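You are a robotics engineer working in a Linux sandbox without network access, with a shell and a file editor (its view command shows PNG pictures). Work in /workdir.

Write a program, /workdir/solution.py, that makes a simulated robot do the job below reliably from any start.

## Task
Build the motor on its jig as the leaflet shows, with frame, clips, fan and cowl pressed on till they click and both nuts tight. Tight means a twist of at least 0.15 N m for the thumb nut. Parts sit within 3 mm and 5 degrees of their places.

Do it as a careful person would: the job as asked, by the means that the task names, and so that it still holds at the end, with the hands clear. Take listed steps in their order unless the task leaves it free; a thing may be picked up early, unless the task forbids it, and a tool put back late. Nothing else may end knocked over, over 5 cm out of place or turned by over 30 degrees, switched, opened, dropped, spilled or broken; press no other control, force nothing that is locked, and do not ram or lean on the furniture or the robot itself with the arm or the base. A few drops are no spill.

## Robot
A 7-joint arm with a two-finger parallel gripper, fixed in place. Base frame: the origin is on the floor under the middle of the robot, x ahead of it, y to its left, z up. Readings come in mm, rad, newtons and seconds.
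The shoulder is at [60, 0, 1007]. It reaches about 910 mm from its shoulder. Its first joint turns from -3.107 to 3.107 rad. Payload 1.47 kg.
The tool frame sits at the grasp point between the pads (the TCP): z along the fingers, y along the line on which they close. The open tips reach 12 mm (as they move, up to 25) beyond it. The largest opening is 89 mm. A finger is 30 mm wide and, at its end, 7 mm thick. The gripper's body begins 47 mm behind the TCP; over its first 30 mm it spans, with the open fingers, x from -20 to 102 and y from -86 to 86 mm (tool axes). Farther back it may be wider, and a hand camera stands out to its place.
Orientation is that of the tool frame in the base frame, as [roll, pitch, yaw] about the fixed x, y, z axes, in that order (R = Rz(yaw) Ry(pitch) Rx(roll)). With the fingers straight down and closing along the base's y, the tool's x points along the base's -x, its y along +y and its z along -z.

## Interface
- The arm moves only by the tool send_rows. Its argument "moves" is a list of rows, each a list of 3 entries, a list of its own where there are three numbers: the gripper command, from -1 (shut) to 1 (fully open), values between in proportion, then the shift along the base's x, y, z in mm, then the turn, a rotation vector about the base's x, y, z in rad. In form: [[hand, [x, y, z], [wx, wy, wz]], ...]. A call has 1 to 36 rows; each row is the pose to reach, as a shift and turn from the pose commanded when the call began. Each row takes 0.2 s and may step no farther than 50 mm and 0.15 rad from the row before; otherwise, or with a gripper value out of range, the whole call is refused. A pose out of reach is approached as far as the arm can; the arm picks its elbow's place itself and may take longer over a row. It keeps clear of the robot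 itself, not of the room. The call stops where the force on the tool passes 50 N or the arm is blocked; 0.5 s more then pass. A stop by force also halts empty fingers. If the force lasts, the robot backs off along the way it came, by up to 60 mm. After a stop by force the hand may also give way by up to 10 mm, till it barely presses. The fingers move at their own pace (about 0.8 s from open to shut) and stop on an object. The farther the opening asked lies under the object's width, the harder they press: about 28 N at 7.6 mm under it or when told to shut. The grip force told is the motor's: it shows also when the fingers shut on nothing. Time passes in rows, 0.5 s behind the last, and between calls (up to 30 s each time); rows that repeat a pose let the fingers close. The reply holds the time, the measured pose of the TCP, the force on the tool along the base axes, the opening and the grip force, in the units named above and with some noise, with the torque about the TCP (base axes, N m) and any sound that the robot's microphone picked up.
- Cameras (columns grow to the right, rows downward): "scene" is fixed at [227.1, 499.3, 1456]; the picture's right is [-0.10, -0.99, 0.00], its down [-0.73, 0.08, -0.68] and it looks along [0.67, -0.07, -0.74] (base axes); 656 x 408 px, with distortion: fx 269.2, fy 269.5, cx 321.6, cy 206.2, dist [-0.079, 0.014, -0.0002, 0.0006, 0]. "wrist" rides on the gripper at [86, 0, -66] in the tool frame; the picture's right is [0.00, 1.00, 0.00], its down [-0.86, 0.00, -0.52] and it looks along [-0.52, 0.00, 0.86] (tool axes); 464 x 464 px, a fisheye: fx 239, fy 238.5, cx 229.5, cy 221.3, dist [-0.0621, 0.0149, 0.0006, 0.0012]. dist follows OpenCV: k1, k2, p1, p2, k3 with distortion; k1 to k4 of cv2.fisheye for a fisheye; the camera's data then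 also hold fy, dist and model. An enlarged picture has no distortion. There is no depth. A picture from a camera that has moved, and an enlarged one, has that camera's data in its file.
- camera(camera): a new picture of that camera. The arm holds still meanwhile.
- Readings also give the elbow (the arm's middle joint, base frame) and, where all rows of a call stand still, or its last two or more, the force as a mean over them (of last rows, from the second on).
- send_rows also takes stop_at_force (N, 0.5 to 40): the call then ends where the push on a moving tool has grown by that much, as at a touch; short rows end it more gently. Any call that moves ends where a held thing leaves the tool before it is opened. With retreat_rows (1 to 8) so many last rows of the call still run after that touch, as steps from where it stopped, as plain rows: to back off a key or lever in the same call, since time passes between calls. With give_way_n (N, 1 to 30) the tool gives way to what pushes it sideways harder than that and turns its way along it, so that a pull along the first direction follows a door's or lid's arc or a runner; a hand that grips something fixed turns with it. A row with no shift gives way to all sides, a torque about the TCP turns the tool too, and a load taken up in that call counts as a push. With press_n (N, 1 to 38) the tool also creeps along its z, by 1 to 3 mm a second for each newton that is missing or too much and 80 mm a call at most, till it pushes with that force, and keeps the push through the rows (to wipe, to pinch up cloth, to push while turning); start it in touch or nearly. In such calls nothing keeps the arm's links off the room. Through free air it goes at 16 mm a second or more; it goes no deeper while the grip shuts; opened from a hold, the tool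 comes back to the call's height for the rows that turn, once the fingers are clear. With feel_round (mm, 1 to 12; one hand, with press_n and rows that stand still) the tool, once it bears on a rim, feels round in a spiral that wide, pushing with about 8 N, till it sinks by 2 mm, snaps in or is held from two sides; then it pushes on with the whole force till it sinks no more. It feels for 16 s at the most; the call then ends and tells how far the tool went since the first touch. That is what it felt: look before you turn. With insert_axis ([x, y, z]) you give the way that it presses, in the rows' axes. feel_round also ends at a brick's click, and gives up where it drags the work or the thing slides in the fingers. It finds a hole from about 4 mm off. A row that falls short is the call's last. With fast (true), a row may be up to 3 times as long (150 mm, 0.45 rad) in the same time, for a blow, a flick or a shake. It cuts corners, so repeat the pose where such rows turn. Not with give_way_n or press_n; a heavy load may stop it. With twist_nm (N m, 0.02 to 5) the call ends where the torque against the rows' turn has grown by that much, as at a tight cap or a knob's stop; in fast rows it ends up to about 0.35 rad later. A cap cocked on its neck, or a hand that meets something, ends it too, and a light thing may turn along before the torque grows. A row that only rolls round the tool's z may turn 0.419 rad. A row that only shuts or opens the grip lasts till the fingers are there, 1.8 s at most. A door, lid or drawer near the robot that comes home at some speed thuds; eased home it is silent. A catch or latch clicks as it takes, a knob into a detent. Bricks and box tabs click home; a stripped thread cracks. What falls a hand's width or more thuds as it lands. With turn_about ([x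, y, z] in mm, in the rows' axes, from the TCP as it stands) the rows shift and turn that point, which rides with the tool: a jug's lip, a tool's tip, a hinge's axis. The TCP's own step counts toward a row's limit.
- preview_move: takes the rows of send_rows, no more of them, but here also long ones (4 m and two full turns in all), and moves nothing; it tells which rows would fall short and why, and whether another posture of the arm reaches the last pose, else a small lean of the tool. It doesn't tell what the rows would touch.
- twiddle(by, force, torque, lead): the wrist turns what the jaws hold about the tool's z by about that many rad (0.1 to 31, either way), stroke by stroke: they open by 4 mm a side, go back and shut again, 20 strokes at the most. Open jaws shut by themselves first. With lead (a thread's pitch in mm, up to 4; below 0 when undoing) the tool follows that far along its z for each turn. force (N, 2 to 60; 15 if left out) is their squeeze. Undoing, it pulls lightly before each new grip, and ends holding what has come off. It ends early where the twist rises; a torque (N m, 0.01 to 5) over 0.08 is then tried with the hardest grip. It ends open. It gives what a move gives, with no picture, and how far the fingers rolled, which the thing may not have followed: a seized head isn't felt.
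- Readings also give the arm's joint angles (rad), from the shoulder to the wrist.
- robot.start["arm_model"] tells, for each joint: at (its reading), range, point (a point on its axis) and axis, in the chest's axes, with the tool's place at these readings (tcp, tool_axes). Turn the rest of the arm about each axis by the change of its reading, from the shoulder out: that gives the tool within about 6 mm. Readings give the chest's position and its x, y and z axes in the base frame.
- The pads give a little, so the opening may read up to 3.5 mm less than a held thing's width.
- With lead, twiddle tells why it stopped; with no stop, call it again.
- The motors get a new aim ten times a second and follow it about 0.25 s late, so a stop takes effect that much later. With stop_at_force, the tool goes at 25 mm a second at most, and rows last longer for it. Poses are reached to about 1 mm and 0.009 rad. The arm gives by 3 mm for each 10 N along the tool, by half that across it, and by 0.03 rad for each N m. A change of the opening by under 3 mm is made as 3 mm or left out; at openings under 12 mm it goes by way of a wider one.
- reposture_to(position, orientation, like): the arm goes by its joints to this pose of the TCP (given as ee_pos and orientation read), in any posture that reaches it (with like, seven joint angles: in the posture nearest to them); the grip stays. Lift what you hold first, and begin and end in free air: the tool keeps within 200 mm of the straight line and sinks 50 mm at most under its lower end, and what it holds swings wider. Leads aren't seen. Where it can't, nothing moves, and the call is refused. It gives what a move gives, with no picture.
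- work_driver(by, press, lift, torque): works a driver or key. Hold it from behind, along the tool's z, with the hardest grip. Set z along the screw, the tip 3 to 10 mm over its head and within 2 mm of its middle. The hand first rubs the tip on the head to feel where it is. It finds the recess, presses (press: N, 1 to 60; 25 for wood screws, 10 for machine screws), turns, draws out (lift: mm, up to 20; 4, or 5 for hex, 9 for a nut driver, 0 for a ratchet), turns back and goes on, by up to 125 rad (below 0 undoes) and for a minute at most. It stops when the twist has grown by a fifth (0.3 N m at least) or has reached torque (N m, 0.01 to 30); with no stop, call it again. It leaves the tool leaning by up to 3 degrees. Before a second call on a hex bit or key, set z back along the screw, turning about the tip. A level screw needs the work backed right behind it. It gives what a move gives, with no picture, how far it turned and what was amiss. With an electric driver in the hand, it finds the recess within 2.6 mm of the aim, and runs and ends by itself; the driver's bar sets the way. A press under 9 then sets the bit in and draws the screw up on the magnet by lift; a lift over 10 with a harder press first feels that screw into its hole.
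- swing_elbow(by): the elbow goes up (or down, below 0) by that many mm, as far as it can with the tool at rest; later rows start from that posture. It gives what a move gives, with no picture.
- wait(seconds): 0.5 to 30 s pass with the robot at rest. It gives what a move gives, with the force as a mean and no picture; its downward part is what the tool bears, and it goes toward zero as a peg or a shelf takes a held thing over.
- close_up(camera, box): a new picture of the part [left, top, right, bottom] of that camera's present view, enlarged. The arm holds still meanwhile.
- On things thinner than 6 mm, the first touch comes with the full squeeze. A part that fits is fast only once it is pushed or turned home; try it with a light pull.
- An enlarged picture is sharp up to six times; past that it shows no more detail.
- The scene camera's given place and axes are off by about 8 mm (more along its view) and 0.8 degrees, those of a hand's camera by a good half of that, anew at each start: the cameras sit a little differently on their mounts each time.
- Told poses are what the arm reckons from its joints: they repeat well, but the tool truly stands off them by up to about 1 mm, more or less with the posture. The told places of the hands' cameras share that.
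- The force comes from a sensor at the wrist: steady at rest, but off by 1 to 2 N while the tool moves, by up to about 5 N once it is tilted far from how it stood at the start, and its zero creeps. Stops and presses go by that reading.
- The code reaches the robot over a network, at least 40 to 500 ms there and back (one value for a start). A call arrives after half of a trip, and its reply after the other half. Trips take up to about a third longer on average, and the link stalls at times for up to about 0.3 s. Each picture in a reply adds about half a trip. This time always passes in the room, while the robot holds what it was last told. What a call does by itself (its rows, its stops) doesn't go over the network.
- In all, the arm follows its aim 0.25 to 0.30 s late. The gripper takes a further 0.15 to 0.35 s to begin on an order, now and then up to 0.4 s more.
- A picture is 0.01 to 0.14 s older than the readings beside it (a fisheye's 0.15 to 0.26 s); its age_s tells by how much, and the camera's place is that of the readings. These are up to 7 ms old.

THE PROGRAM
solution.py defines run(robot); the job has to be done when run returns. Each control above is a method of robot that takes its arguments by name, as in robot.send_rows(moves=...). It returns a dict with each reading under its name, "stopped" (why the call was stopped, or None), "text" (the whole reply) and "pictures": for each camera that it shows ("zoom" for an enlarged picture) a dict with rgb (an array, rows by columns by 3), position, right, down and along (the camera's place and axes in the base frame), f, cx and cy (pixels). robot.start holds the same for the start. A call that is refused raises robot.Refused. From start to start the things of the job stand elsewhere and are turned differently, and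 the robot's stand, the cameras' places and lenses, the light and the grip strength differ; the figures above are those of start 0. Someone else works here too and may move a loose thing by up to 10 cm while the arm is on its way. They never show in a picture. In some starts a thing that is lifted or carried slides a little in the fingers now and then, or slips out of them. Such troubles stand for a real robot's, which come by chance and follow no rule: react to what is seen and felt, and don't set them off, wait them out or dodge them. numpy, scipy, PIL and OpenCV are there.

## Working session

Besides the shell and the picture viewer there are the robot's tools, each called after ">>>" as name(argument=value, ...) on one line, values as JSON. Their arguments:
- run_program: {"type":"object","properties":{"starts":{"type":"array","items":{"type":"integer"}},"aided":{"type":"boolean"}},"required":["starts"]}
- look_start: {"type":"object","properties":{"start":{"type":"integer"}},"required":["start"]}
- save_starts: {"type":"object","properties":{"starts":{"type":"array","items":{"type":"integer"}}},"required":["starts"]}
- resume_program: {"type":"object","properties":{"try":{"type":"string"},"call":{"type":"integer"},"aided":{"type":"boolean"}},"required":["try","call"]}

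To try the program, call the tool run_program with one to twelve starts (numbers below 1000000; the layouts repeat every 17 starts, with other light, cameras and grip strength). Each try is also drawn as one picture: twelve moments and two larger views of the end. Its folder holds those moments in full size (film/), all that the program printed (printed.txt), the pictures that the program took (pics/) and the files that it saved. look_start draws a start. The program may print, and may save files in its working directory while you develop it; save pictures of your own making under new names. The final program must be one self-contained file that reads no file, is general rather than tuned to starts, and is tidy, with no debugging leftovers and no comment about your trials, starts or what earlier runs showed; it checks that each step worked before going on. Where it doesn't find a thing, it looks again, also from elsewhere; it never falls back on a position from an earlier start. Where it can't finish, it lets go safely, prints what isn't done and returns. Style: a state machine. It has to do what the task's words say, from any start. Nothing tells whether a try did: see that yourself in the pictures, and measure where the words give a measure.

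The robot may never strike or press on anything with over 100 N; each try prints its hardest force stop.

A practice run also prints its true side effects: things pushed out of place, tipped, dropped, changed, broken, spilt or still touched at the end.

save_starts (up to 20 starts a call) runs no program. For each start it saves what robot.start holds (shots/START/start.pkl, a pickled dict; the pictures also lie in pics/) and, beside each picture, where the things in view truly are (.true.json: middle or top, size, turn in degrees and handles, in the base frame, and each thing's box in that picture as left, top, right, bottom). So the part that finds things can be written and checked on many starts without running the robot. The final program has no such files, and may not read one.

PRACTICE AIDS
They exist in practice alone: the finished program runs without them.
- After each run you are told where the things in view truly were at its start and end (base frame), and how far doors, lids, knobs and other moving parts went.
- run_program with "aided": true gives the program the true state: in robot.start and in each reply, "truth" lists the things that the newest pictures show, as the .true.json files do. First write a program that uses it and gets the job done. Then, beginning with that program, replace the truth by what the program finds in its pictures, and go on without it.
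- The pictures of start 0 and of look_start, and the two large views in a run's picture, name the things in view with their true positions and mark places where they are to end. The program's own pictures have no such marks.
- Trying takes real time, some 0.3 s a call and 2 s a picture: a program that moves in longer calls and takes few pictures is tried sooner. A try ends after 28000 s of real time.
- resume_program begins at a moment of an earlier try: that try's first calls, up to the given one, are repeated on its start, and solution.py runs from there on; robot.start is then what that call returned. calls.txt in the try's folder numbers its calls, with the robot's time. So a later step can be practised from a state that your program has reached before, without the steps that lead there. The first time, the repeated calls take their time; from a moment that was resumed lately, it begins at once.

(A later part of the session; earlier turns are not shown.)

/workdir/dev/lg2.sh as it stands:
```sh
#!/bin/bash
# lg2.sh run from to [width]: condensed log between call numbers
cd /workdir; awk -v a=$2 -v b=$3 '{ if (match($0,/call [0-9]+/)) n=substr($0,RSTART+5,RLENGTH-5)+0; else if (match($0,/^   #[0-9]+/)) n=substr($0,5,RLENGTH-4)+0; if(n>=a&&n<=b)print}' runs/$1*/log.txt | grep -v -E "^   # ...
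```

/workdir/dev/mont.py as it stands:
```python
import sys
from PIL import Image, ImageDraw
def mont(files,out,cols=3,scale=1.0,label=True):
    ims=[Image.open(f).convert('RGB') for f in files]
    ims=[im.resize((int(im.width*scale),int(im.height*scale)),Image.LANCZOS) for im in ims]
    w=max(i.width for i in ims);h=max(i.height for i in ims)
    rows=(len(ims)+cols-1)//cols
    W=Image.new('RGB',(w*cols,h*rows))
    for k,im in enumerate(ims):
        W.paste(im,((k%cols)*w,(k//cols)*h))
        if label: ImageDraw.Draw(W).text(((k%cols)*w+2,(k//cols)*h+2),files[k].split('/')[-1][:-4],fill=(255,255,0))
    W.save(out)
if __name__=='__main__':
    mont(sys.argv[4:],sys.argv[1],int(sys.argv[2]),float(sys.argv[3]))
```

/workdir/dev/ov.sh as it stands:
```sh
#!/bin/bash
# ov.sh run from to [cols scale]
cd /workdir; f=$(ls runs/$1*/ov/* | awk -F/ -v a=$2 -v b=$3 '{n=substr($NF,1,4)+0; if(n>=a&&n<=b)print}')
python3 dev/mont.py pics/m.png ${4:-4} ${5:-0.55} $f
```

>>> run_program(starts=[1,9,4,6])

```text
start 1: the program ran to its end; ended at 1557 s after 676 calls; force stops 0; side effects: none; picture: runs/024_start1/film.png
truly, at the start (base frame, mm): drive end shield middle [404.0, 265.0, 752.0], turned -58.0 degrees; small ball bearing middle [765.0, 197.0, 762.0], turned -45.0 degrees; small ball bearing middle [804.0, 158.0, 762.0], turned -45.0 degrees; curved magnet middle [314.0, 364.0, 767.0], turned -17.0 degrees; curved magnet middle [266.0, 403.0, 767.0], turned 165.0 degrees; small armature middle [400.0, 520.0, 821.0], turned -45.0 degrees; brush plate middle [861.0, 101.0, 764.0], turned -45.0 degrees; small carbon brush middle [575.0, 20.0, 747.0], turned -67.0 degrees; spacer sleeve middle [630.0, -58.0, 750.0], turned -42.0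 degrees; small carbon brush middle [542.0, 54.0, 747.0], turned -39.0 degrees; spacer sleeve middle [743.0, -76.0, 750.0], turned -48.0 degrees; fan end shield middle [408.0, 385.0, 748.0], turned -46.0 degrees; motor frame middle [495.0, 436.0, 795.0], turned -59.0 degrees; brush clip middle [593.0, 100.0, 748.0], turned -10.0 degrees; thumb nut middle [697.0, -2.0, 747.0], turned -42.0 degrees; brush clip middle [630.0, 115.0, 748.0], turned -24.0 degrees
truly, at the end (base frame, mm): drive end shield middle [404.0, 265.0, 752.0], turned -58.0 degrees; small ball bearing middle [718.0, 263.0, 744.0], turned -148.0 degrees; small ball bearing middle [804.0, 157.0, 762.0], turned -45.0 degrees; curved magnet middle [303.0, 332.0, 767.0], turned -136.0 degrees; curved magnet middle [266.0, 403.0, 767.0], turned 165.0 degrees; small armature middle [403.0, 437.0, 757.0], turned -57.0 degrees; brush plate middle [819.0, 66.0, 752.0], turned -96.0 degrees; small carbon brush middle [577.0, 69.0, 747.0], turned 70.0 degrees; spacer sleeve middle [630.0, -58.0, 750.0], turned -42.0 degrees; small carbon brush middle [542.0, 54.0, 747.0], turned -39.0 degrees; spacer sleeve middle [713.0, -79.0, 750.0], turned -150.0 degrees; fan end shield middle [456.0, 354.0, 748.0], turned -42.0 degrees; motor frame middle [495.0, 475.0, 795.0], turned -61.0 degrees; brush clip middle [593.0, 100.0, 748.0], turned -10.0 degrees; thumb nut middle [774.0, -2.0, 747.0], turned -34.0 degrees; brush clip middle [685.0, 63.0, 748.0], turned -115.0 degrees
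setback step 0 bring call 53: test drop
OK thumb nut calls 44-68 setbacks 1
setback step 0 bring call 82: test drop
setback step 0 survey call 112: not found
FAILED frame calls 72-112: 
setback step 0 bring call 122: test drop
setback step 0 set_down call 141: there is no room to set the armature down
setback step 0 set_down call 143: there is no room to set the armature down
setback step 0 set_down call 165: there is no room to set the armature down
setback step 0 set_down call 167: there is no room to set the armature down
setback step 0 set_down call 169: there is no room to set the armature down
setback step 0 set_down call 191: there is no room to set the armature down
setback step 0 set_down call 193: there is no room to set the armature down
setback step 0 set_down call 195: there is no room to set the armature down
setback step 0 set_down call 218: there is no room to set the armature down
setback step 0 set_down call 220: there is no room to set the armature down
FAILED armature calls 113-224: 
setback step 0 bring call 236: test drop
OK bearing calls 225-250 setbacks 1
setback step 0 bring call 263: test drop
setback step 0 pick call 274: the fingers met something on their way to the brush plate
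setback step 0 pick call 287: the fingers did not close on the brush plate
OK brush plate calls 254-301 setbacks 3
setback step 0 bring call 314: test drop
OK fan calls 305-329 setbacks 1
setback step 0 approach call 335: the cowl is not where it was
setback step 0 bring call 387: test drop
setback step 0 approach call 397: the cowl is not where it was
setback step 0 approach call 406: the cowl is not where it was
OK cowl calls 333-454 setbacks 8
setback step 0 bring call 468: test drop
OK brush calls 458-484 setbacks 1
setback step 0 bring call 499: test drop
OK clip calls 488-530 setbacks 2
setback step 0 bring call 545: test drop
OK magnet calls 534-576 setbacks 2
setback step 0 approach call 582: the fan end shield is not where it was
setback step 0 bring call 598: test drop
OK fan end shield calls 580-613 setbacks 2
setback step 0 bring call 626: test drop
OK sleeve calls 617-672 setbacks 3
built 0 real 890

start 9: the program ran to its end; ended at 2021 s after 727 calls; force stops 0; side effects: none; picture: runs/024_start9/film.png
truly, at the start (base frame, mm): drive end shield middle [400.0, 240.0, 752.0], turned -32.0 degrees; small ball bearing middle [765.0, 197.0, 762.0], turned -45.0 degrees; small ball bearing middle [804.0, 158.0, 762.0], turned -45.0 degrees; curved magnet middle [288.0, 321.0, 767.0], turned -28.0 degrees; curved magnet middle [295.0, 417.0, 767.0], turned 134.0 degrees; small armature middle [400.0, 520.0, 821.0], turned -45.0 degrees; brush plate middle [861.0, 101.0, 764.0], turned -45.0 degrees; small carbon brush middle [656.0, 117.0, 747.0], turned -54.0 degrees; spacer sleeve middle [661.0, -37.0, 750.0], turned -67.0 degrees; small carbon brush middle [591.0, -11.0, 747.0], turned -13.0 degrees; spacer sleeve middle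 [732.0, -97.0, 750.0], turned -51.0 degrees; fan end shield middle [477.0, 364.0, 748.0], turned -25.0 degrees; motor frame middle [607.0, 378.0, 795.0], turned -36.0 degrees; brush clip middle [577.0, 68.0, 748.0], turned -40.0 degrees; thumb nut middle [713.0, 20.0, 747.0], turned -46.0 degrees; brush clip middle [704.0, 90.0, 748.0], turned -29.0 degrees
truly, at the end (base frame, mm): drive end shield middle [400.0, 240.0, 752.0], turned -32.0 degrees; small ball bearing middle [744.0, 256.0, 744.0], turned -64.0 degrees; small ball bearing middle [804.0, 158.0, 762.0], turned -45.0 degrees; curved magnet middle [288.0, 321.0, 767.0], turned -28.0 degrees; curved magnet middle [273.0, 472.0, 767.0], turned -141.0 degrees; small armature middle [399.0, 520.0, 821.0], turned -35.0 degrees; brush plate middle [875.0, 162.0, 751.0], turned -53.0 degrees; small carbon brush middle [563.0, 116.0, 745.0], turned -40.0 degrees; spacer sleeve middle [673.0, -35.0, 750.0], turned -48.0 degrees; small carbon brush middle [591.0, -11.0, 747.0], turned -13.0 degrees; spacer sleeve middle [732.0, -97.0, 750.0], turned -51.0 degrees; fan end shield middle [501.0, 344.0, 748.0], turned -17.0 degrees; motor frame middle [635.0, 353.0, 795.0], turned -30.0 degrees; brush clip middle [577.0, 68.0, 748.0], turned -40.0 degrees; thumb nut middle [690.0, 42.0, 747.0], turned 9.0 degrees; brush clip middle [672.0, 104.0, 748.0], turned 180.0 degrees
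n their way to the bearing
setback step 0 pick call 302: the fingers met something on their way to the bearing
setback step 0 pick call 312: the fingers met something on their way to the bearing
setback step 0 pick call 326: the fingers did not close on the bearing
setback step 0 pick call 336: the fingers met something on their way to the bearing
setback step 0 pick call 346: the fingers met something on their way to the bearing
setback step 0 pick call 357: the fingers met something on their way to the bearing
FAILED bearing calls 239-357: 
setback step 0 bring call 370: test drop
setback step 0 choose call 380: no brush plate is to be had
setback step 0 choose call 381: no brush plate is to be had
setback step 0 choose call 382: no brush plate is to be had
setback step 0 choose call 383: no brush plate is to be had
setback step 0 choose call 384: no brush plate is to be had
setback step 0 choose call 385: no brush plate is to be had
setback step 0 choose call 386: no brush plate is to be had
setback step 0 choose call 387: no brush plate is to be had
setback step 0 choose call 388: no brush plate is to be had
setback step 0 choose call 389: no brush plate is to be had
FAILED brush plate calls 358-389: 
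setback step 0 bring call 399: test drop
OK fan calls 390-414 setbacks 1
setback step 0 bring call 428: test drop
OK cowl calls 418-443 setbacks 1
setback step 0 bring call 458: test drop
setback step 0 set_down call 476: there is no room to set the brush down
setback step 0 set_down call 478: there is no room to set the brush down
setback step 0 set_down call 496: there is no room to set the brush down
setback step 0 set_down call 498: there is no room to set the brush down
setback step 0 set_down call 500: there is no room to set the brush down
setback step 0 set_down call 517: there is no room to set the brush down
setback step 0 set_down call 519: there is no room to set the brush down
setback step 0 set_down call 521: there is no room to set the brush down
setback step 0 set_down call 538: there is no room to set the brush down
setback step 0 set_down call 540: there is no room to set the brush down
FAILED brush calls 447-544: 
setback step 0 bring call 556: test drop
OK clip calls 545-602 setbacks 3
setback step 0 bring call 615: test drop
OK magnet calls 606-649 setbacks 2
setback step 0 bring call 663: test drop
OK fan end shield calls 653-678 setbacks 1
setback step 0 bring call 694: test drop
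OK sleeve calls 682-723 setbacks 2
built 0 real 1202

start 4: the program ran to its end; ended at 2050 s after 826 calls; force stops 0; side effects: mo clip1 on the floor; picture: runs/024_start4/film.png
truly, at the start (base frame, mm): drive end shield middle [442.0, 211.0, 752.0], turned -15.0 degrees; small ball bearing middle [765.0, 197.0, 762.0], turned -45.0 degrees; small ball bearing middle [804.0, 158.0, 762.0], turned -45.0 degrees; curved magnet middle [271.0, 309.0, 767.0], turned -33.0 degrees; curved magnet middle [334.0, 466.0, 767.0], turned 160.0 degrees; small armature middle [400.0, 520.0, 821.0], turned -45.0 degrees; brush plate middle [861.0, 101.0, 764.0], turned -45.0 degrees; small carbon brush middle [596.0, 40.0, 747.0], turned -40.0 degrees; spacer sleeve middle [630.0, -24.0, 750.0], turned -65.0 degrees; small carbon brush middle [600.0, 6.0, 747.0], turned -47.0 degrees; spacer sleeve middle [717.0, -113.0, 750.0], turned -24.0 degrees; fan end shield middle [420.0, 392.0, 748.0], turned -55.0 degrees; motor frame middle [563.0, 416.0, 795.0], turned -68.0 degrees; brush clip middle [492.0, 105.0, 748.0], turned -34.0 degrees; thumb nut middle [678.0, 15.0, 747.0], turned -36.0 degrees; brush clip middle [540.0, 68.0, 748.0], turned -55.0 degrees
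truly, at the end (base frame, mm): drive end shield middle [442.0, 211.0, 752.0], turned -15.0 degrees; small ball bearing middle [667.0, 270.0, 749.0], turned 107.0 degrees; small ball bearing middle [804.0, 158.0, 762.0], turned -45.0 degrees; curved magnet middle [333.0, 305.0, 767.0], turned -102.0 degrees; curved magnet middle [324.0, 437.0, 747.0], turned 160.0 degrees; small armature middle [400.0, 520.0, 821.0], turned 146.0 degrees; brush plate middle [864.0, 130.0, 762.0], turned -19.0 degrees; small carbon brush middle [671.0, 37.0, 745.0], turned -172.0 degrees; spacer sleeve middle [632.0, 10.0, 750.0], turned -82.0 degrees; small carbon brush middle [600.0, 6.0, 747.0], turned -47.0 degrees; spacer sleeve middle [717.0, -113.0, 750.0], turned -24.0 degrees; fan end shield middle [443.0, 372.0, 748.0], turned -54.0 degrees; motor frame middle [574.0, 423.0, 795.0], turned -67.0 degrees; brush clip middle [492.0, 105.0, 748.0], turned -34.0 degrees; thumb nut middle [678.0, 15.0, 747.0], turned -35.0 degrees; thumb nut middle [697.0, -22.0, 747.0], turned -69.0 degrees
etbacks 8
setback step 0 bring call 271: test drop
OK bearing calls 262-288 setbacks 1
setback step 0 bring call 302: test drop
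setback step 0 choose call 312: no brush plate is to be had
setback step 0 choose call 313: no brush plate is to be had
setback step 0 choose call 314: no brush plate is to be had
setback step 0 choose call 315: no brush plate is to be had
setback step 0 choose call 316: no brush plate is to be had
setback step 0 choose call 317: no brush plate is to be had
setback step 0 choose call 318: no brush plate is to be had
setback step 0 choose call 319: no brush plate is to be had
setback step 0 choose call 320: no brush plate is to be had
setback step 0 choose call 321: no brush plate is to be had
FAILED brush plate calls 292-321: 
setback step 0 bring call 331: test drop
OK fan calls 322-345 setbacks 1
setback step 0 bring call 359: test drop
OK cowl calls 349-409 setbacks 3
setback step 0 bring call 424: test drop
setback step 0 set_down call 440: there is no room to set the brush down
setback step 0 set_down call 442: there is no room to set the brush down
setback step 0 set_down call 460: there is no room to set the brush down
setback step 0 set_down call 462: there is no room to set the brush down
setback step 0 set_down call 464: there is no room to set the brush down
setback step 0 set_down call 481: there is no room to set the brush down
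setback step 0 set_down call 483: there is no room to set the brush down
setback step 0 set_down call 485: there is no room to set the brush down
setback step 0 set_down call 503: there is no room to set the brush down
setback step 0 set_down call 505: there is no room to set the brush down
FAILED brush calls 413-509: 
setback step 0 bring call 520: test drop
setback step 0 pick call 539: the fingers did not close on the clip
setback step 0 approach call 556: the clip is not where it was
setback step 0 approach call 579: the clip is not where it was
setback step 0 approach call 592: the clip is not where it was
setback step 0 pick call 642: the fingers did not close on the clip
setback step 0 approach call 651: the clip is not where it was
setback step 0 set_down call 699: the clip was lost or held up on the way
OK clip calls 510-716 setbacks 8
setback step 0 bring call 732: test drop
OK magnet calls 720-764 setbacks 2
setback step 0 bring call 777: test drop
OK fan end shield calls 768-791 setbacks 1
setback step 0 bring call 805: test drop
OK sleeve calls 795-822 setbacks 1
built 0 real 1352

start 6: the program ran to its end; ended at 1835 s after 876 calls; force stops 0; side effects: mo brush0 on the floor; mo sleeve1 on the floor; picture: runs/024_start6/film.png
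truly, at the start (base frame, mm): drive end shield middle [361.0, 283.0, 752.0], turned -51.0 degrees; small ball bearing middle [765.0, 197.0, 762.0], turned -45.0 degrees; small ball bearing middle [804.0, 158.0, 762.0], turned -45.0 degrees; curved magnet middle [263.0, 474.0, 767.0], turned -46.0 degrees; curved magnet middle [280.0, 360.0, 767.0], turned 147.0 degrees; small armature middle [400.0, 520.0, 821.0], turned -45.0 degrees; brush plate middle [861.0, 101.0, 764.0], turned -45.0 degrees; small carbon brush middle [499.0, 112.0, 747.0], turned -43.0 degrees; spacer sleeve middle [620.0, -35.0, 750.0], turned -56.0 degrees; small carbon brush middle [509.0, 80.0, 747.0], turned -41.0 degrees; spacer sleeve middle [687.0, -86.0, 750.0], turned -38.0 degrees; fan end shield middle [447.0, 365.0, 748.0], turned -75.0 degrees; motor frame middle [586.0, 412.0, 795.0], turned -30.0 degrees; brush clip middle [690.0, 150.0, 748.0], turned -24.0 degrees; thumb nut middle [705.0, -10.0, 747.0], turned -27.0 degrees; brush clip middle [569.0, 66.0, 748.0], turned -65.0 degrees
truly, at the end (base frame, mm): drive end shield middle [362.0, 283.0, 752.0], turned -53.0 degrees; small ball bearing middle [723.0, 249.0, 744.0], turned -180.0 degrees; small ball bearing middle [804.0, 157.0, 762.0], turned -47.0 degrees; curved magnet middle [263.0, 474.0, 767.0], turned -46.0 degrees; curved magnet middle [477.0, 161.0, 767.0], turned 166.0 degrees; small armature middle [400.0, 519.0, 821.0], turned 29.0 degrees; brush plate middle [800.0, 92.0, 752.0], turned -45.0 degrees; spacer sleeve middle [620.0, -35.0, 750.0], turned -56.0 degrees; small carbon brush middle [509.0, 80.0, 747.0], turned -41.0 degrees; fan end shield middle [468.0, 341.0, 748.0], turned -72.0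 degrees; motor frame middle [640.0, 354.0, 795.0], turned -29.0 degrees; brush clip middle [690.0, 150.0, 748.0], turned -23.0 degrees; thumb nut middle [746.0, -9.0, 747.0], turned -20.0 degrees; brush clip middle [586.0, 49.0, 748.0], turned -164.0 degrees; thumb nut middle [817.0, -28.0, 747.0], turned -21.0 degrees; cooling fan middle [699.0, 115.0, 747.0], turned -42.0 degrees
setback step 0 approach call 46: the thumb nut is not where it was
setback step 0 bring call 62: test drop
OK thumb nut calls 44-79 setbacks 2
setback step 0 bring call 92: test drop
setback step 0 approach call 102: the frame is not where it was
OK frame calls 83-115 setbacks 2
setback step 0 bring call 128: test drop
OK armature calls 119-158 setbacks 2
setback step 0 bring call 171: test drop
OK bearing calls 162-185 setbacks 1
setback step 0 bring call 198: test drop
OK brush plate calls 189-213 setbacks 1
setback step 0 bring call 226: test drop
OK fan calls 217-240 setbacks 1
setback step 0 bring call 254: test drop
setback step 0 survey call 308: not found
FAILED cowl calls 244-308: 
setback step 0 bring call 321: test drop
setback step 0 survey call 387: not found
FAILED brush calls 309-387: 
setback step 0 bring call 399: test drop
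OK clip calls 388-429 setbacks 2
setback step 0 bring call 446: test drop
setback step 0 set_down call 461: the magnet was lost or held up on the way
setback step 0 pick call 475: the fingers did not close on the magnet
OK magnet calls 433-506 setbacks 4
setback step 0 bring call 519: test drop
OK fan end shield calls 510-533 setbacks 1
setback step 0 bring call 548: test drop
setback step 0 set_down call 564: the sleeve was lost or held up on the way
setback step 0 pick call 622: the fingers met something on their way to the sleeve
setback step 0 approach call 633: the sleeve is not where it was
setback step 0 approach call 646: the sleeve is not where it was
setback step 0 pick call 662: the fingers met something on their way to the sleeve
setback step 0 approach call 671: the sleeve is not where it was
setback step 0 approach call 778: the sleeve is not where it was
setback step 0 approach call 803: the sleeve is not where it was
setback step 0 approach call 828: the sleeve is not where it was
setback step 0 approach call 875: the sleeve is not where it was
FAILED sleeve calls 537-875: 
built 0 real 1166
```

```bash
cd /workdir; for r in 024_start9 024_start4; do head -22 runs/$r/printed.txt | cut -c1-120; done; dev/lg2.sh 024_start1 72 143 170; dev/ov.sh 024_start1 83 141 5 0.5
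```

```text
setback step 0 bring call 53: test drop
setback step 0 set_down call 69: there is no room to set the thumb nut down
setback step 0 set_down call 71: there is no room to set the thumb nut down
setback step 0 set_down call 88: there is no room to set the thumb nut down
setback step 0 set_down call 90: there is no room to set the thumb nut down
setback step 0 set_down call 92: there is no room to set the thumb nut down
setback step 0 set_down call 110: there is no room to set the thumb nut down
setback step 0 set_down call 112: there is no room to set the thumb nut down
setback step 0 set_down call 114: there is no room to set the thumb nut down
setback step 0 set_down call 132: there is no room to set the thumb nut down
setback step 0 set_down call 134: there is no room to set the thumb nut down
FAILED thumb nut calls 44-138: 
setback step 0 bring call 148: test drop
setback step 0 survey call 182: not found
FAILED frame calls 139-182: 
setback step 0 bring call 192: test drop
OK armature calls 183-235 setbacks 3
setback step 0 bring call 248: test drop
setback step 0 pick call 260: the fingers met something on their way to the bearing
setback step 0 pick call 270: the fingers met something on their way to the bearing
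setback step 0 pick call 281: the fingers met something on their way to the bearing
setback step 0 pick call 291: the fingers met something on their way to the bearing
setback step 0 bring call 55: test drop
setback step 0 approach call 65: the thumb nut is not where it was
setback step 0 approach call 74: the thumb nut is not where it was
setback step 0 approach call 83: the thumb nut is not where it was
setback step 0 approach call 92: the thumb nut is not where it was
OK thumb nut calls 44-108 setbacks 5
setback step 0 bring call 121: test drop
OK frame calls 112-135 setbacks 1
setback step 0 bring call 148: test drop
setback step 0 pick call 160: the fingers met something on their way to the armature
setback step 0 pick call 172: the fingers met something on their way to the armature
setback step 0 pick call 184: the fingers met something on their way to the armature
setback step 0 pick call 195: the fingers met something on their way to the armature
setback step 0 set_down call 213: the armature does not show in the fingers
OK armature calls 139-258 setbacks 8
setback step 0 bring call 271: test drop
OK bearing calls 262-288 setbacks 1
setback step 0 bring call 302: test drop
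setback step 0 choose call 312: no brush plate is to be had
setback step 0 choose call 313: no brush plate is to be had
setback step 0 choose call 314: no brush plate is to be had
setback step 0 choose call 315: no brush plate is to be had
 grasp at [493.84 435.67 806.59] wrist -104 tilt 0 room 33 cost 13 span 58.0
 fit 0074_6_frame s0.85 n379 J[-197.94 58.52 -33.98] yaw-13.4 up[0.11 0.13]
 #76 18 {'stop': 6} t175 p[-198.1 58.2 33.8] F[0.1 0. 0.1] w69.9
== 0 frame bring call 78 real 126
!! SETBACK bring test drop
 slip [0. 0. 0.] [-0. -0. 0.]
== 0 frame search call 84 real 131
 identify at [-233.8 73.07 -34. ] 13s [0.51, 0.47, 0.44, 0.43, 0.41, 0.4, 0.37, 0.36] tilt 5 bottom -3.4
 fit 0090_8_frame s0.41 n653 J[-226.34 76.16 -33.86] yaw166.1 up[-2.41 4.87]
== 0 frame survey call 112 real 167
!! SETBACK survey not found
drive e 0.94 [404. 265.] | fan 0.92 [680. 142.] | thumb n 0.80 [803. 10.] | sleeve 0.91 [742. -76.] | clip 0.91 [629. 116.] | bearing 0.91 [803. 158.] | sleeve 0.86 [630.
== 0 frame withdraw call 112 real 167
 grasp at [398.44 519.4 866.35] wrist 3 tilt 0 room 57 cost 10 span 20.0
 fit 0115_9_armature s0.78 n467 J[-324.28 50.24 -25.96] yaw105.0 up[ 0.02 -0.05]
 #116 16 {'stop': 6} t251 p[-324.7 49.9 93.5] F[-0.1 0.2 0. ] w31.5
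== 0 armature bring call 118 real 173
!! SETBACK bring test drop
 slip [0. 0. 0.] [-0. 0. -0.]
== 0 armature search call 124 real 176
 identify at [-221.97 75.11 -34. ] 4s [0.35, 0.35, 0.33, 0.32, 0.31, 0.3, 0.28, 0.27] tilt 103 bottom 12.3
 fit 0130_1_armature s0.33 n472 J[-213.52 136.2 13.82] yaw-16.5 up[-15.32 -53.77]
 identify at [-283.51 7.25 -34. ] 8s [0.56, 0.55, 0.54, 0.53, 0.49, 0.49, 0.47, 0.47] tilt 90 bottom -0.2
 fit 0134_3_armature s0.53 n495 J[-248.94 63.04 -16.26] yaw-11.8 up[-11.71 -56.08]
 grasp at [415.67 444.89 772.14] wrist 162 tilt 15 room 3 cost 108 span 34.6 TURN to 0 slant 75 drop 0.0
 fit 0136_4_armature s0.70 n548 J[-248.09 62.85 -17.95] yaw-12.0 up[-11.89 -56.04]
 #139 13 {'stop': 6} t307 p[-259. 10. -0.9] F[ 0. -0.3 -0.3] w46.0
== 0 armature set_down call 141 real 211
!! SETBACK set_down there is no room to set the armature down
 fit 0143_5_armature s0.70 n511 J[-247.28 62.92 26.41] yaw-11.7 up[-11.64 -56.1 ]
 fit 0143_6_armature s0.71 n515 J[-247.95 63.39 30. ] yaw-11.2 up[-11.2 -56.15]
== 0 armature set_down call 143 real 213
!! SETBACK set_down there is no room to set the armature down
== 0 armature put_back call 143 real 213
```

View /workdir/pics/m.png

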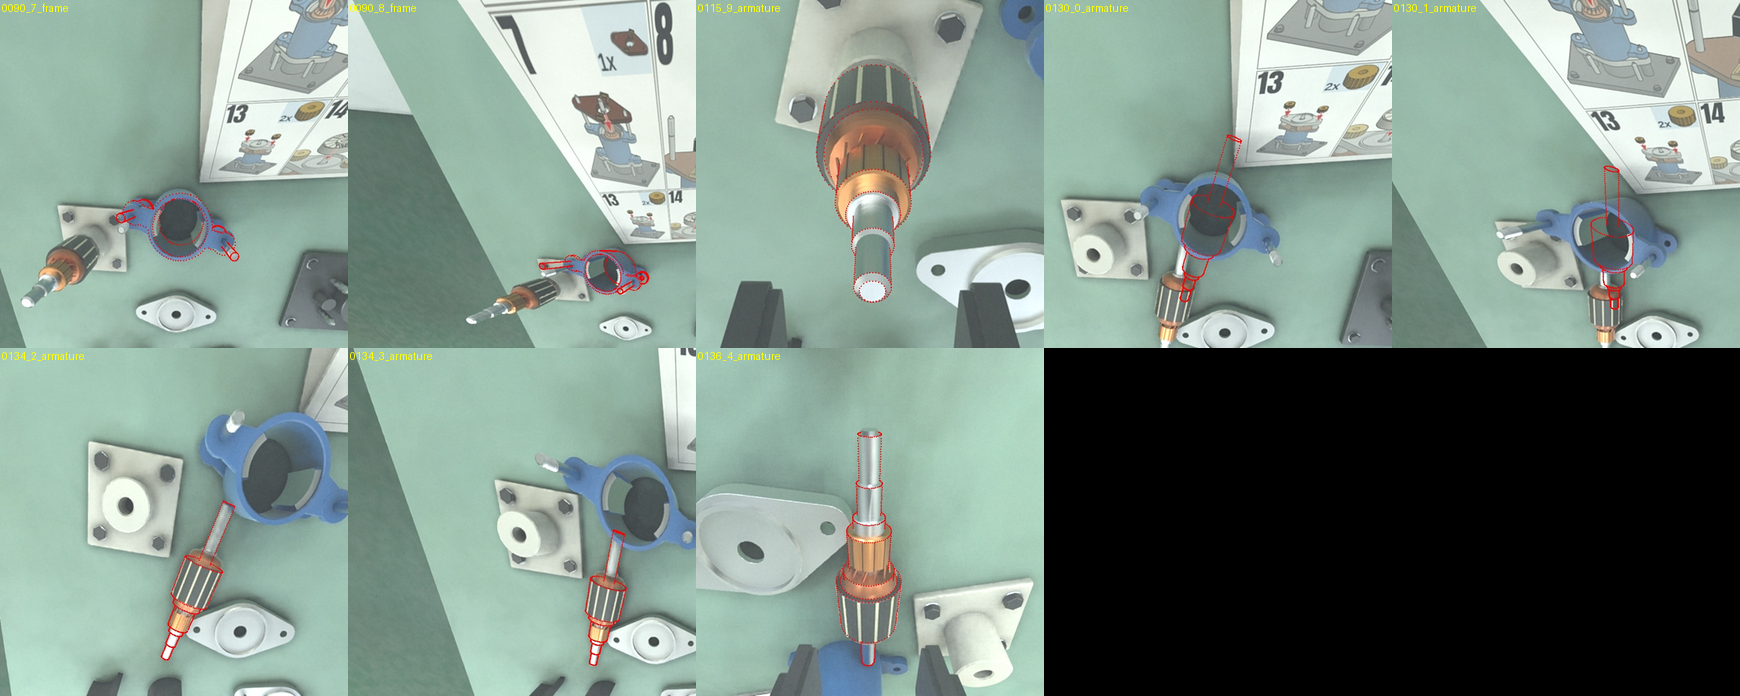

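```bash
cd /workdir && dev/lg2.sh 024_start9 148 182 150 | cut -c1-150; dev/lg2.sh 024_start9 248 270 150;dev/lg2.sh 024_start9 318 327 150; dev/lg2.sh 024_start9 370 380 150; dev/lg2.sh 024_start4 55 75 150;  dev/lg2.sh 024_start4 148 160 150;  dev/lg2.sh 024_start4 196 213 150; dev/lg2.sh 024_start4 302 312 150
f() { ls runs/$1*/ov/* | awk -F/ -v a=$2 -v b=$3 '{n=substr($NF,1,4)+0; if(n>=a&&n<=b)print}'; }
python3 dev/mont.py pics/m.png 6 0.45 $(f 024_start9 150 182 | head -2) $(f 024_start9 250 259) $(f 024_start9 372 380) $(f 024_start4 57 66) $(f 024_start4 150 159) $(f 024_start4 205 213|tail -1) $(f 024_start4 304 312)
```

```text
!! SETBACK bring test drop
 slip [0. 0. 0.] [-0. 0. 0.]
== 0 frame search call 150 real 340
 identify at [-37.56 92.93 -34. ] 6s [0.44, 0.43, 0.42, 0.38, 0.38, 0.35, 0.34, 0.33] tilt 1 bottom -0.5
 fit 0156_8_frame s0.35 n699 J[-40.72 100.66 -34.1 ] yaw-161.3 up[-0.39 0.61]
 identify at [ 54.2 140.22 -34. ] 5s [0.43, 0.42, 0.38, 0.37, 0.36, 0.36, 0.35, 0.32] tilt 97 bottom -2.6
 fit 0162_0_frame s0.32 n670 J[ 68. 208.98 -0.99] yaw-1.2 up[ -0.46 -56.92]
== 0 frame survey call 182 real 375
!! SETBACK survey not found
drive e 0.92 [400. 240.] | thumb n 0.80 [808. -27.] | fan 0.87 [536. 107.] | bearing 0.87 [764. 197.] | bearing 0.86 [803. 158.] | magnet 0.85 [295. 4
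== 0 frame withdraw call 182 real 375
!! SETBACK bring test drop
 slip [0. 0. 0.] [-0. 0. 0.]
== 0 bearing search call 250 real 463
 identify at [101.29 114.44 -34. ] 2s [0.8, 0.8, 0.76, 0.75, 0.75, 0.74, 0.35, 0.3] tilt 1 bottom -0.8
 fit 0256_5_bearing s0.76 n320 J[101.3 109.42 -34.52] yaw47.6 up[0.61 1.3 ]
 grasp at [741.09 261.16 768.23] wrist -33 tilt 4 room 0 cost 31 span 26.0
 fit 0258_6_bearing s0.94 n152 J[101.26 109.94 -34.11] yaw32.6 up[-0. 0.]
 #260 7 {'stop': 6} t760 p[ 99.9 109.7 -2.3] F[-1. 0.2 3.8] w38.4
!! SETBACK pick the fingers met something on their way to the bearing
== 0 bearing search call 261 real 472
 identify at [102.35 113.38 -34. ] 1s [0.79, 0.79, 0.76, 0.76, 0.74, 0.73, 0.6, 0.5] tilt 1 bottom -0.3
 fit 0267_8_bearing s0.77 n320 J[101.51 109.66 -34.12] yaw45.9 up[-0.23 0.68]
 grasp at [741.41 261.22 768.23] wrist -35 tilt 4 room 0 cost 32 span 26.0
 fit 0269_9_bearing s0.93 n152 J[101.48 109.77 -33.88] yaw30.9 up[0.03 0.02]
 #270 6 {'stop': 6} t782 p[100.3 109.8 -2.2] F[-2.4 0.3 2.8] w37.6
!! SETBACK pick the fingers met something on their way to the bearing
 identify at [102.35 113.38 -34. ] 2s [0.81, 0.78, 0.73, 0.71, 0.64, 0.63, 0.52, 0.48] tilt 4 bottom -1.3
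 fit 0319_3_bearing s0.62 n320 J[101.06 109.18 -34.47] yaw48.8 up[2.08 2.95]
 grasp at [740.97 261.73 769.01] wrist -32 tilt 5 room 1 cost 35 span 26.0
 fit 0321_4_bearing s0.64 n312 J[101.8 109.94 -33.19] yaw32.8 up[1.35 1.41]
 #325 7 {'stop': 6} t902 p[ 99.5 109. -2.9] F[-1.3 0.3 1.9] w38.0
!! SETBACK pick the fingers did not close on the bearing
== 0 bearing search call 327 real 524
!! SETBACK bring test drop
 slip [0. 0. 0.] [-0. -0. 0.]
== 0 brush plate search call 372 real 560
 #374 reposture_to t1018 p[ 55. -209.4 326. ] F[-0.5 0.5 -1.1] w8.0
 identify at [274.06 129.47 -34. ] 2s [0.87, 0.84, 0.84, 0.84, 0.84, 0.83, 0.81, 0.78] tilt 12 bottom 0.1
 fit 0380_6_brushpla s0.83 n493 J[264.65 131.32 -28.16] yaw171.4 up[-0.27 11.43]
!! SETBACK choose no brush plate is to be had
!! SETBACK bring test drop
 slip [0. 0. 0.] [ 0. -0. -0.]
== 0 thumb nut search call 57 real 100
 identify at [ 264.37 -120.36 -34. ] 2s [0.95, 0.7, 0.6, 0.55, 0.51, 0.4, 0.32, 0.32] tilt 12 bottom -1.4
 fit 0063_3_thumbnut s0.61 n166 J[ 265.92 -124.44 -33.9 ] yaw40.1 up[8.62 8.13]
 grasp at [700.17 -21.43 770. ] wrist -78 tilt 12 room 11 cost 20 span 23.0
 fit 0065_4_thumbnut s0.36 n165 J[ 268.39 -124.26 -32.46] yaw-32.7 up[7.47 7.6 ]
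!! SETBACK approach the thumb nut is not where it was
== 0 thumb nut search call 66 real 120
 identify at [ 265.43 -121.42 -34. ] 2s [0.94, 0.69, 0.65, 0.6, 0.58, 0.45, 0.39, 0.32] tilt 11 bottom -3.0
 fit 0072_6_thumbnut s0.71 n165 J[ 265.98 -124.94 -35.54] yaw45.8 up[7.28 8.74]
 grasp at [699.5 -21.14 766.56] wrist -87 tilt 11 room 9 cost 22 span 23.0
 fit 0074_7_thumbnut s0.35 n165 J[ 265.23 -122.81 -35.62] yaw-44.0 up[5.45 6.5 ]
!! SETBACK approach the thumb nut is not where it was
== 0 thumb nut search call 75 real 139
!! SETBACK bring test drop
 slip [0. 0. 0.] [0. 0. 0.]
== 0 armature search call 150 real 243
 identify at [-229.42 135.7 -34. ] 4s [0.66, 0.62, 0.61, 0.6, 0.58, 0.57, 0.56, 0.56] tilt 90 bottom -0.9
 fit 0156_6_armature s0.55 n497 J[-306.71 159.94 -17.91] yaw70.0 up[ 53.85 -19.56]
 grasp at [537.46 484.9 774.65] wrist 70 tilt 10 room -9 cost 380 span 20.0 TURN to 90 slant 10 drop 0.0
 fit 0158_7_armature s0.55 n477 J[-305.99 160.62 -18.14] yaw69.6 up[ 53.7 -19.97]
 #160 10 {'stop': 6} t393 p[-198.2 121.3 32.6] F[-0.4 -0.1 -0.5] w31.6 stopped in row 3:
!! SETBACK pick the fingers met something on their way to the armature
== 0 armature search call 196 real 324
 identify at [-228.36 136.76 -34. ] 4s [0.65, 0.63, 0.57, 0.57, 0.57, 0.55, 0.55, 0.54] tilt 89 bottom -1.3
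 fit 0202_8_armature s0.52 n506 J[-307.29 157.92 -18.53] yaw71.7 up[ 54.3 -18.27]
 grasp at [507.53 546.51 774.38] wrist 66 tilt 6 room -6 cost 295 span 34.6 TURN to 90 slant 5 drop 0.0
 fit 0204_9_armature s0.63 n405 J[-307.49 160.9 -16.68] yaw69.7 up[ 53.73 -19.89]
 #208 10 {'stop': 6} t516 p[-268.5 145.6 0.3] F[ 0.2 0.2 -0.5] w46.9
== 0 armature set_down call 210 real 344
 fit 0213_0_armature s0.21 n296 J[-450.01 -161.01 36.8 ] yaw113.1 up[52.74 22.39]
 fit 0213_1_armature s0.30 n281 J[-446.85 -159.95 41.3 ] yaw111.2 up[52.27 22.71]
!! SETBACK set_down the armature does not show in the fingers
== 0 armature put_back call 213 real 351
!! SETBACK bring test drop
 slip [0. 0. 0.] [-0. -0. -0.]
== 0 brush plate search call 304 real 437
 #306 reposture_to t748 p[ 57.4 -212. 325.6] F[0.7 0.2 0.2] w8.2
 identify at [290.89 107.99 -34. ] 2s [0.9, 0.85, 0.84, 0.84, 0.84, 0.83, 0.52, 0.39] tilt 163 bottom 3.1
 fit 0312_9_brushpla s0.84 n370 J[279.09 103.05 -12.07] yaw-154.4 up[ 9.43 -14.08]
!! SETBACK choose no brush plate is to be had
```

View /workdir/pics/m.png

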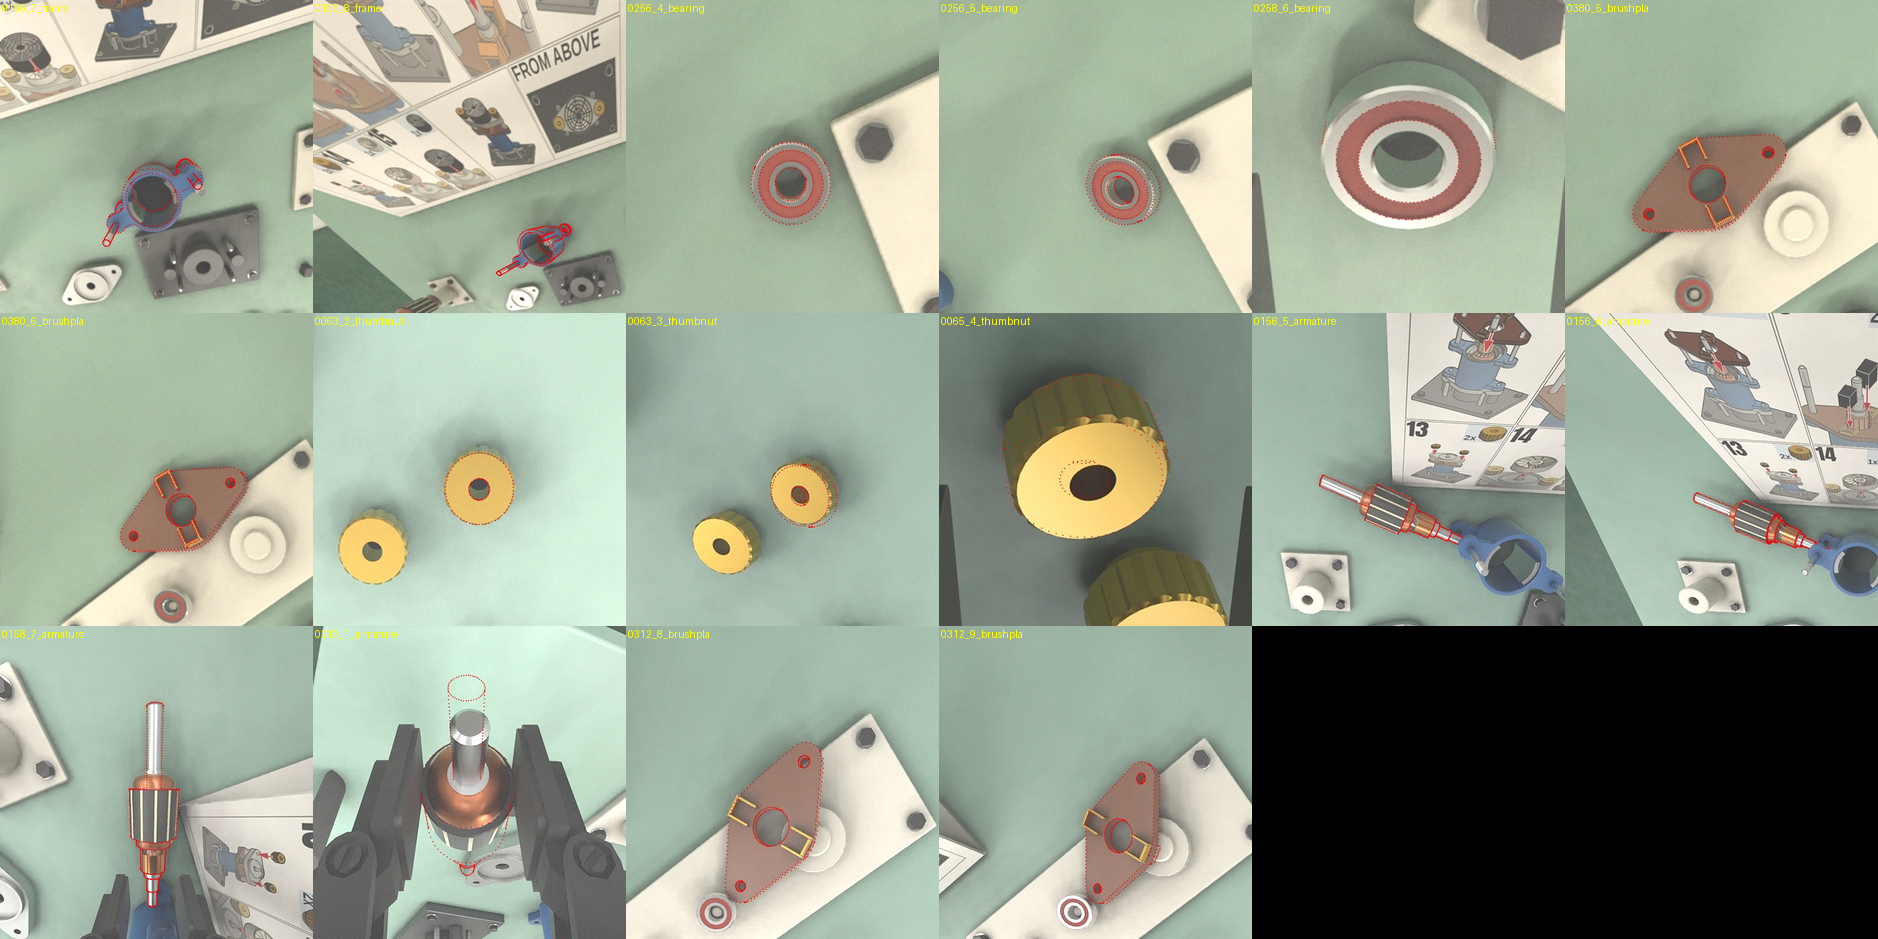

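```bash
cd /workdir && g() { dev/lg2.sh $1 $2 $3 150 | grep -v -E "slip|^==|reposture"; }; g 024_start1 333 345; g 024_start1 387 406; echo; g 024_start6 44 56; g 024_start6 254 275;  echo; g 024_start4 525 580; g 024_start6 555 565
f() { ls runs/$1*/ov/* | awk -F/ -v a=$2 -v b=$3 '{n=substr($NF,1,4)+0; if(n>=a&&n<=b)print}'; }
python3 dev/mont.py pics/m.png 6 0.45 $(f 024_start1 333 336) $(f 024_start1 392 397) $(f 024_start6 44 46) $(f 024_start6 256 263) $(f 024_start4 525 556)
```

```text
 grasp at [745.85 65.41 763.35] wrist -5 tilt 0 room 8 cost 9 span 57.6
 fit 0335_4_cowl s0.28 n130 J[241.06 -32.51 -34.33] yaw45.0 up[-0.01 0.04]
!! SETBACK approach the cowl is not where it was
 identify at [237.87 -33.15 -34. ] 2s [0.8, 0.75, 0.64, 0.32, 0.3, 0.18, 0.17, 0.17] tilt 180 bottom 0.2
 fit 0342_6_cowl s0.57 n208 J[243.6 -34.38 -9.59] yaw57.9 up[-0.33 -0.13]
 grasp at [737.45 49.75 766.17] wrist -118 tilt 30 room 8 cost 72 span 57.6 TURN to 90 slant 60 drop 0.0
 #343 28 t757 p[ 293.9 -111.7 189.2] F[-0.3 0.4 0.4] w69.9 out of reach, approached as far as the arm can: row 6 (row 6: the arm is stretched; short b
!! SETBACK bring test drop
 identify at [220.03 -64.12 -34. ] 2s [0.65, 0.62, 0.62, 0.61, 0.6, 0.6, 0.59, 0.58] tilt 1 bottom 0.0
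 fit 0395_6_cowl s0.53 n199 J[215.64 -66.47 -33.7 ] yaw37.3 up[-0.1 0.51]
 grasp at [698.49 54.84 763.64] wrist 2 tilt 0 room 32 cost 17 span 57.6
 fit 0397_7_cowl s0.59 n130 J[215.49 -66.62 -34.16] yaw52.3 up[0.02 0.04]
!! SETBACK approach the cowl is not where it was
 identify at [219.99 -69.28 -34. ] 2s [0.81, 0.8, 0.79, 0.78, 0.71, 0.7, 0.7, 0.69] tilt 0 bottom -0.6
 fit 0404_9_cowl s0.71 n200 J[215.24 -66.43 -34.4 ] yaw43.4 up[ 0.4 -0.09]
 grasp at [698.24 55.15 763.64] wrist -7 tilt 0 room 37 cost 12 span 57.6
 fit 0406_0_cowl s0.56 n130 J[215.6 -66.71 -34.33] yaw43.4 up[0.01 0.03]
!! SETBACK approach the cowl is not where it was

 grasp at [706.04 -8.79 767.4 ] wrist 1 tilt 0 room 21 cost 6 span 23.0
 fit 0046_1_thumbnut s0.00 n93 J[ 260.53 -109.97 -34. ] yaw45.1 up[0. 0.]
!! SETBACK approach the thumb nut is not where it was
 identify at [318.43 -85.32 -34. ] 2s [0.77, 0.74, 0.7, 0.69, 0.61, 0.61, 0.34, 0.34] tilt 2 bottom 0.0
 fit 0053_3_thumbnut s0.70 n161 J[319.33 -88.15 -33.79] yaw44.7 up[-1.58 -0.22]
 grasp at [757.03 -33.49 767.39] wrist 32 tilt 0 room 8 cost 15 span 23.0
 fit 0055_4_thumbnut s1.00 n93 J[318.84 -88.12 -34.18] yaw74.7 up[-0. -0.04]
 #56 8 {'stop': 6} t129 p[318.7 -88. -7.2] F[0.3 0.1 0.1] w35.2
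!! SETBACK bring test drop
 identify at [252.71 -18.41 -34. ] 3s [0.5, 0.45, 0.41, 0.32, 0.3, 0.29, 0.25, 0.24] tilt 10 bottom 3.8
 fit 0262_4_cowl s0.20 n196 J[255.72 -14.25 -25.34] yaw26.5 up[ 8.29 -5.02]
 identify at [318.38 89.83 -34. ] 2s [0.29, 0.25, 0.24, 0.21, 0.21, 0.21, 0.19, 0.19] tilt 91 bottom -0.6
 fit 0266_6_cowl s0.13 n202 J[340.6 71.38 -5.25] yaw-89.4 up[-57.27 -0.61]
 identify at [270.65 92.97 -34. ] 2s [0.67, 0.66, 0.64, 0.41, 0.35, 0.22, 0.22, 0.22] tilt 95 bottom -0.3
 fit 0270_8_cowl s0.35 n213 J[279.67 120.21 -3.46] yaw-0.0 up[ -0.03 -57.07]
 identify at [235.89 1.93 -34. ] 2s [0.31, 0.27, 0.24, 0.24, 0.23, 0.22, 0.21, 0.21] tilt 92 bottom -0.3
 fit 0276_0_cowl s0.16 n176 J[253.83 9.31 -4.54] yaw-16.3 up[-16.04 -54.96]

 identify at [148.88 -69.36 -34. ] 3s [0.72, 0.7, 0.68, 0.66, 0.62, 0.56, 0.55, 0.55] tilt 96 bottom -1.2
 fit 0528_8_clip s0.55 n145 J[142.08 -70.03 -23.86] yaw179.9 up[ 55.72 -11.98]
 grasp at [661.6 80.31 770.53] wrist -65 tilt 26 room 8 cost 50 span 13.1 TURN to 0 slant 70 drop 0.0
 fit 0530_9_clip s0.44 n142 J[147.37 -71.3 -22.33] yaw163.8 up[ 55.31 -13.28]
 fit 0534_0_clip s0.50 n142 J[147.58 -71.14 -21.71] yaw156.9 up[ 54.55 -15.02]
 #538 7 {'stop': 6} t1374 p[176.4 -80.4 -4.3] F[ 1.2 -0.5 0.7] w24.8
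!! SETBACK pick the fingers did not close on the clip
 identify at [163.7 86.71 -34. ] 3s [0.54, 0.52, 0.44, 0.44, 0.43, 0.43, 0.43, 0.4] tilt 87 bottom -0.5
 fit 0546_2_clip s0.40 n181 J[156.91 85.99 -24.97] yaw-52.0 up[ 42.71 -38.1 ]
 identify at [296.3 62.41 -34. ] 3s [0.5, 0.47, 0.46, 0.44, 0.44, 0.43, 0.43, 0.42] tilt 2 bottom -0.2
 fit 0550_4_clip s0.43 n52 J[297.85 76.96 -33.83] yaw-152.3 up[ 1.64 -1.13]
 identify at [278.27 67.7 -34. ] 3s [0.59, 0.56, 0.52, 0.51, 0.51, 0.5, 0.45, 0.44] tilt 89 bottom -0.3
 fit 0554_6_clip s0.50 n89 J[281.91 66.19 -24.44] yaw108.1 up[44.63 35.91]
 grasp at [819.93 103.13 771.23] wrist -16 tilt 31 room -4 cost 250 span 13.1 TURN to 90 slant 30 drop 0.0
 fit 0556_7_clip s0.17 n121 J[275.03 65.52 -24.25] yaw111.4 up[38.61 42.3 ]
!! SETBACK approach the clip is not where it was
 identify at [329.1 82.56 -34. ] 3s [0.33, 0.3, 0.29, 0.29, 0.27, 0.25, 0.24, 0.23] tilt 25 bottom 0.1
 fit 0563_9_clip s0.23 n143 J[317.54 76.84 -31. ] yaw79.8 up[23.89 -3.1 ]
 identify at [151.96 83.49 -34. ] 3s [0.5, 0.46, 0.45, 0.42, 0.4, 0.4, 0.39, 0.39] tilt 8 bottom -1.5
 fit 0567_1_clip s0.36 n151 J[161.57 79.61 -33.83] yaw-137.5 up[1.37 7.94]
 identify at [314.26 69.82 -34. ] 4s [0.46, 0.39, 0.33, 0.33, 0.31, 0.31, 0.3, 0.29] tilt 97 bottom -2.2
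 fit 0571_3_clip s0.38 n181 J[291.4 66.94 -25.75] yaw110.7 up[52.64 21.66]
 identify at [295.08 66.48 -34. ] 3s [0.56, 0.49, 0.48, 0.48, 0.45, 0.44, 0.44, 0.42] tilt 85 bottom -0.7
 fit 0577_5_clip s0.48 n156 J[292.43 71.83 -23.98] yaw138.5 up[26.16 50.73]
 grasp at [844.88 88.03 773.85] wrist 4 tilt 31 room -4 cost 248 span 13.1 TURN to 90 slant 20 drop 0.0
 fit 0579_6_clip s0.34 n113 J[292.2 70.36 -23.26] yaw135.0 up[28.85 49.27]
!! SETBACK approach the clip is not where it was
 identify at [ 288.8 -168.08 -34. ] 2s [0.82, 0.82, 0.8, 0.8, 0.69, 0.66, 0.63, 0.57] tilt 91 bottom -0.3
 fit 0556_9_sleeve s0.66 n185 J[ 283.03 -172.89 -26.58] yaw120.9 up[49.13 29.46]
 grasp at [693.6 -73.25 769.19] wrist -8 tilt 16 room 20 cost 42 span 14.9 TURN to 0 slant 75 drop 0.0
 fit 0558_0_sleeve s0.96 n184 J[ 283.45 -173.02 -26.55] yaw120.7 up[49.24 29.29]
 #561 7 {'stop': 6} t1182 p[ 302.4 -161.6 -5. ] F[-0.2 0. -0.2] w26.8
 #564 35 t1192 p[ 361.9 -171.1 21.7] F[-0.3 -0.2 -0.2] w0.0 heard: thud stopped in row 27: the held thing left the tool
!! SETBACK set_down the sleeve was lost or held up on the way
```

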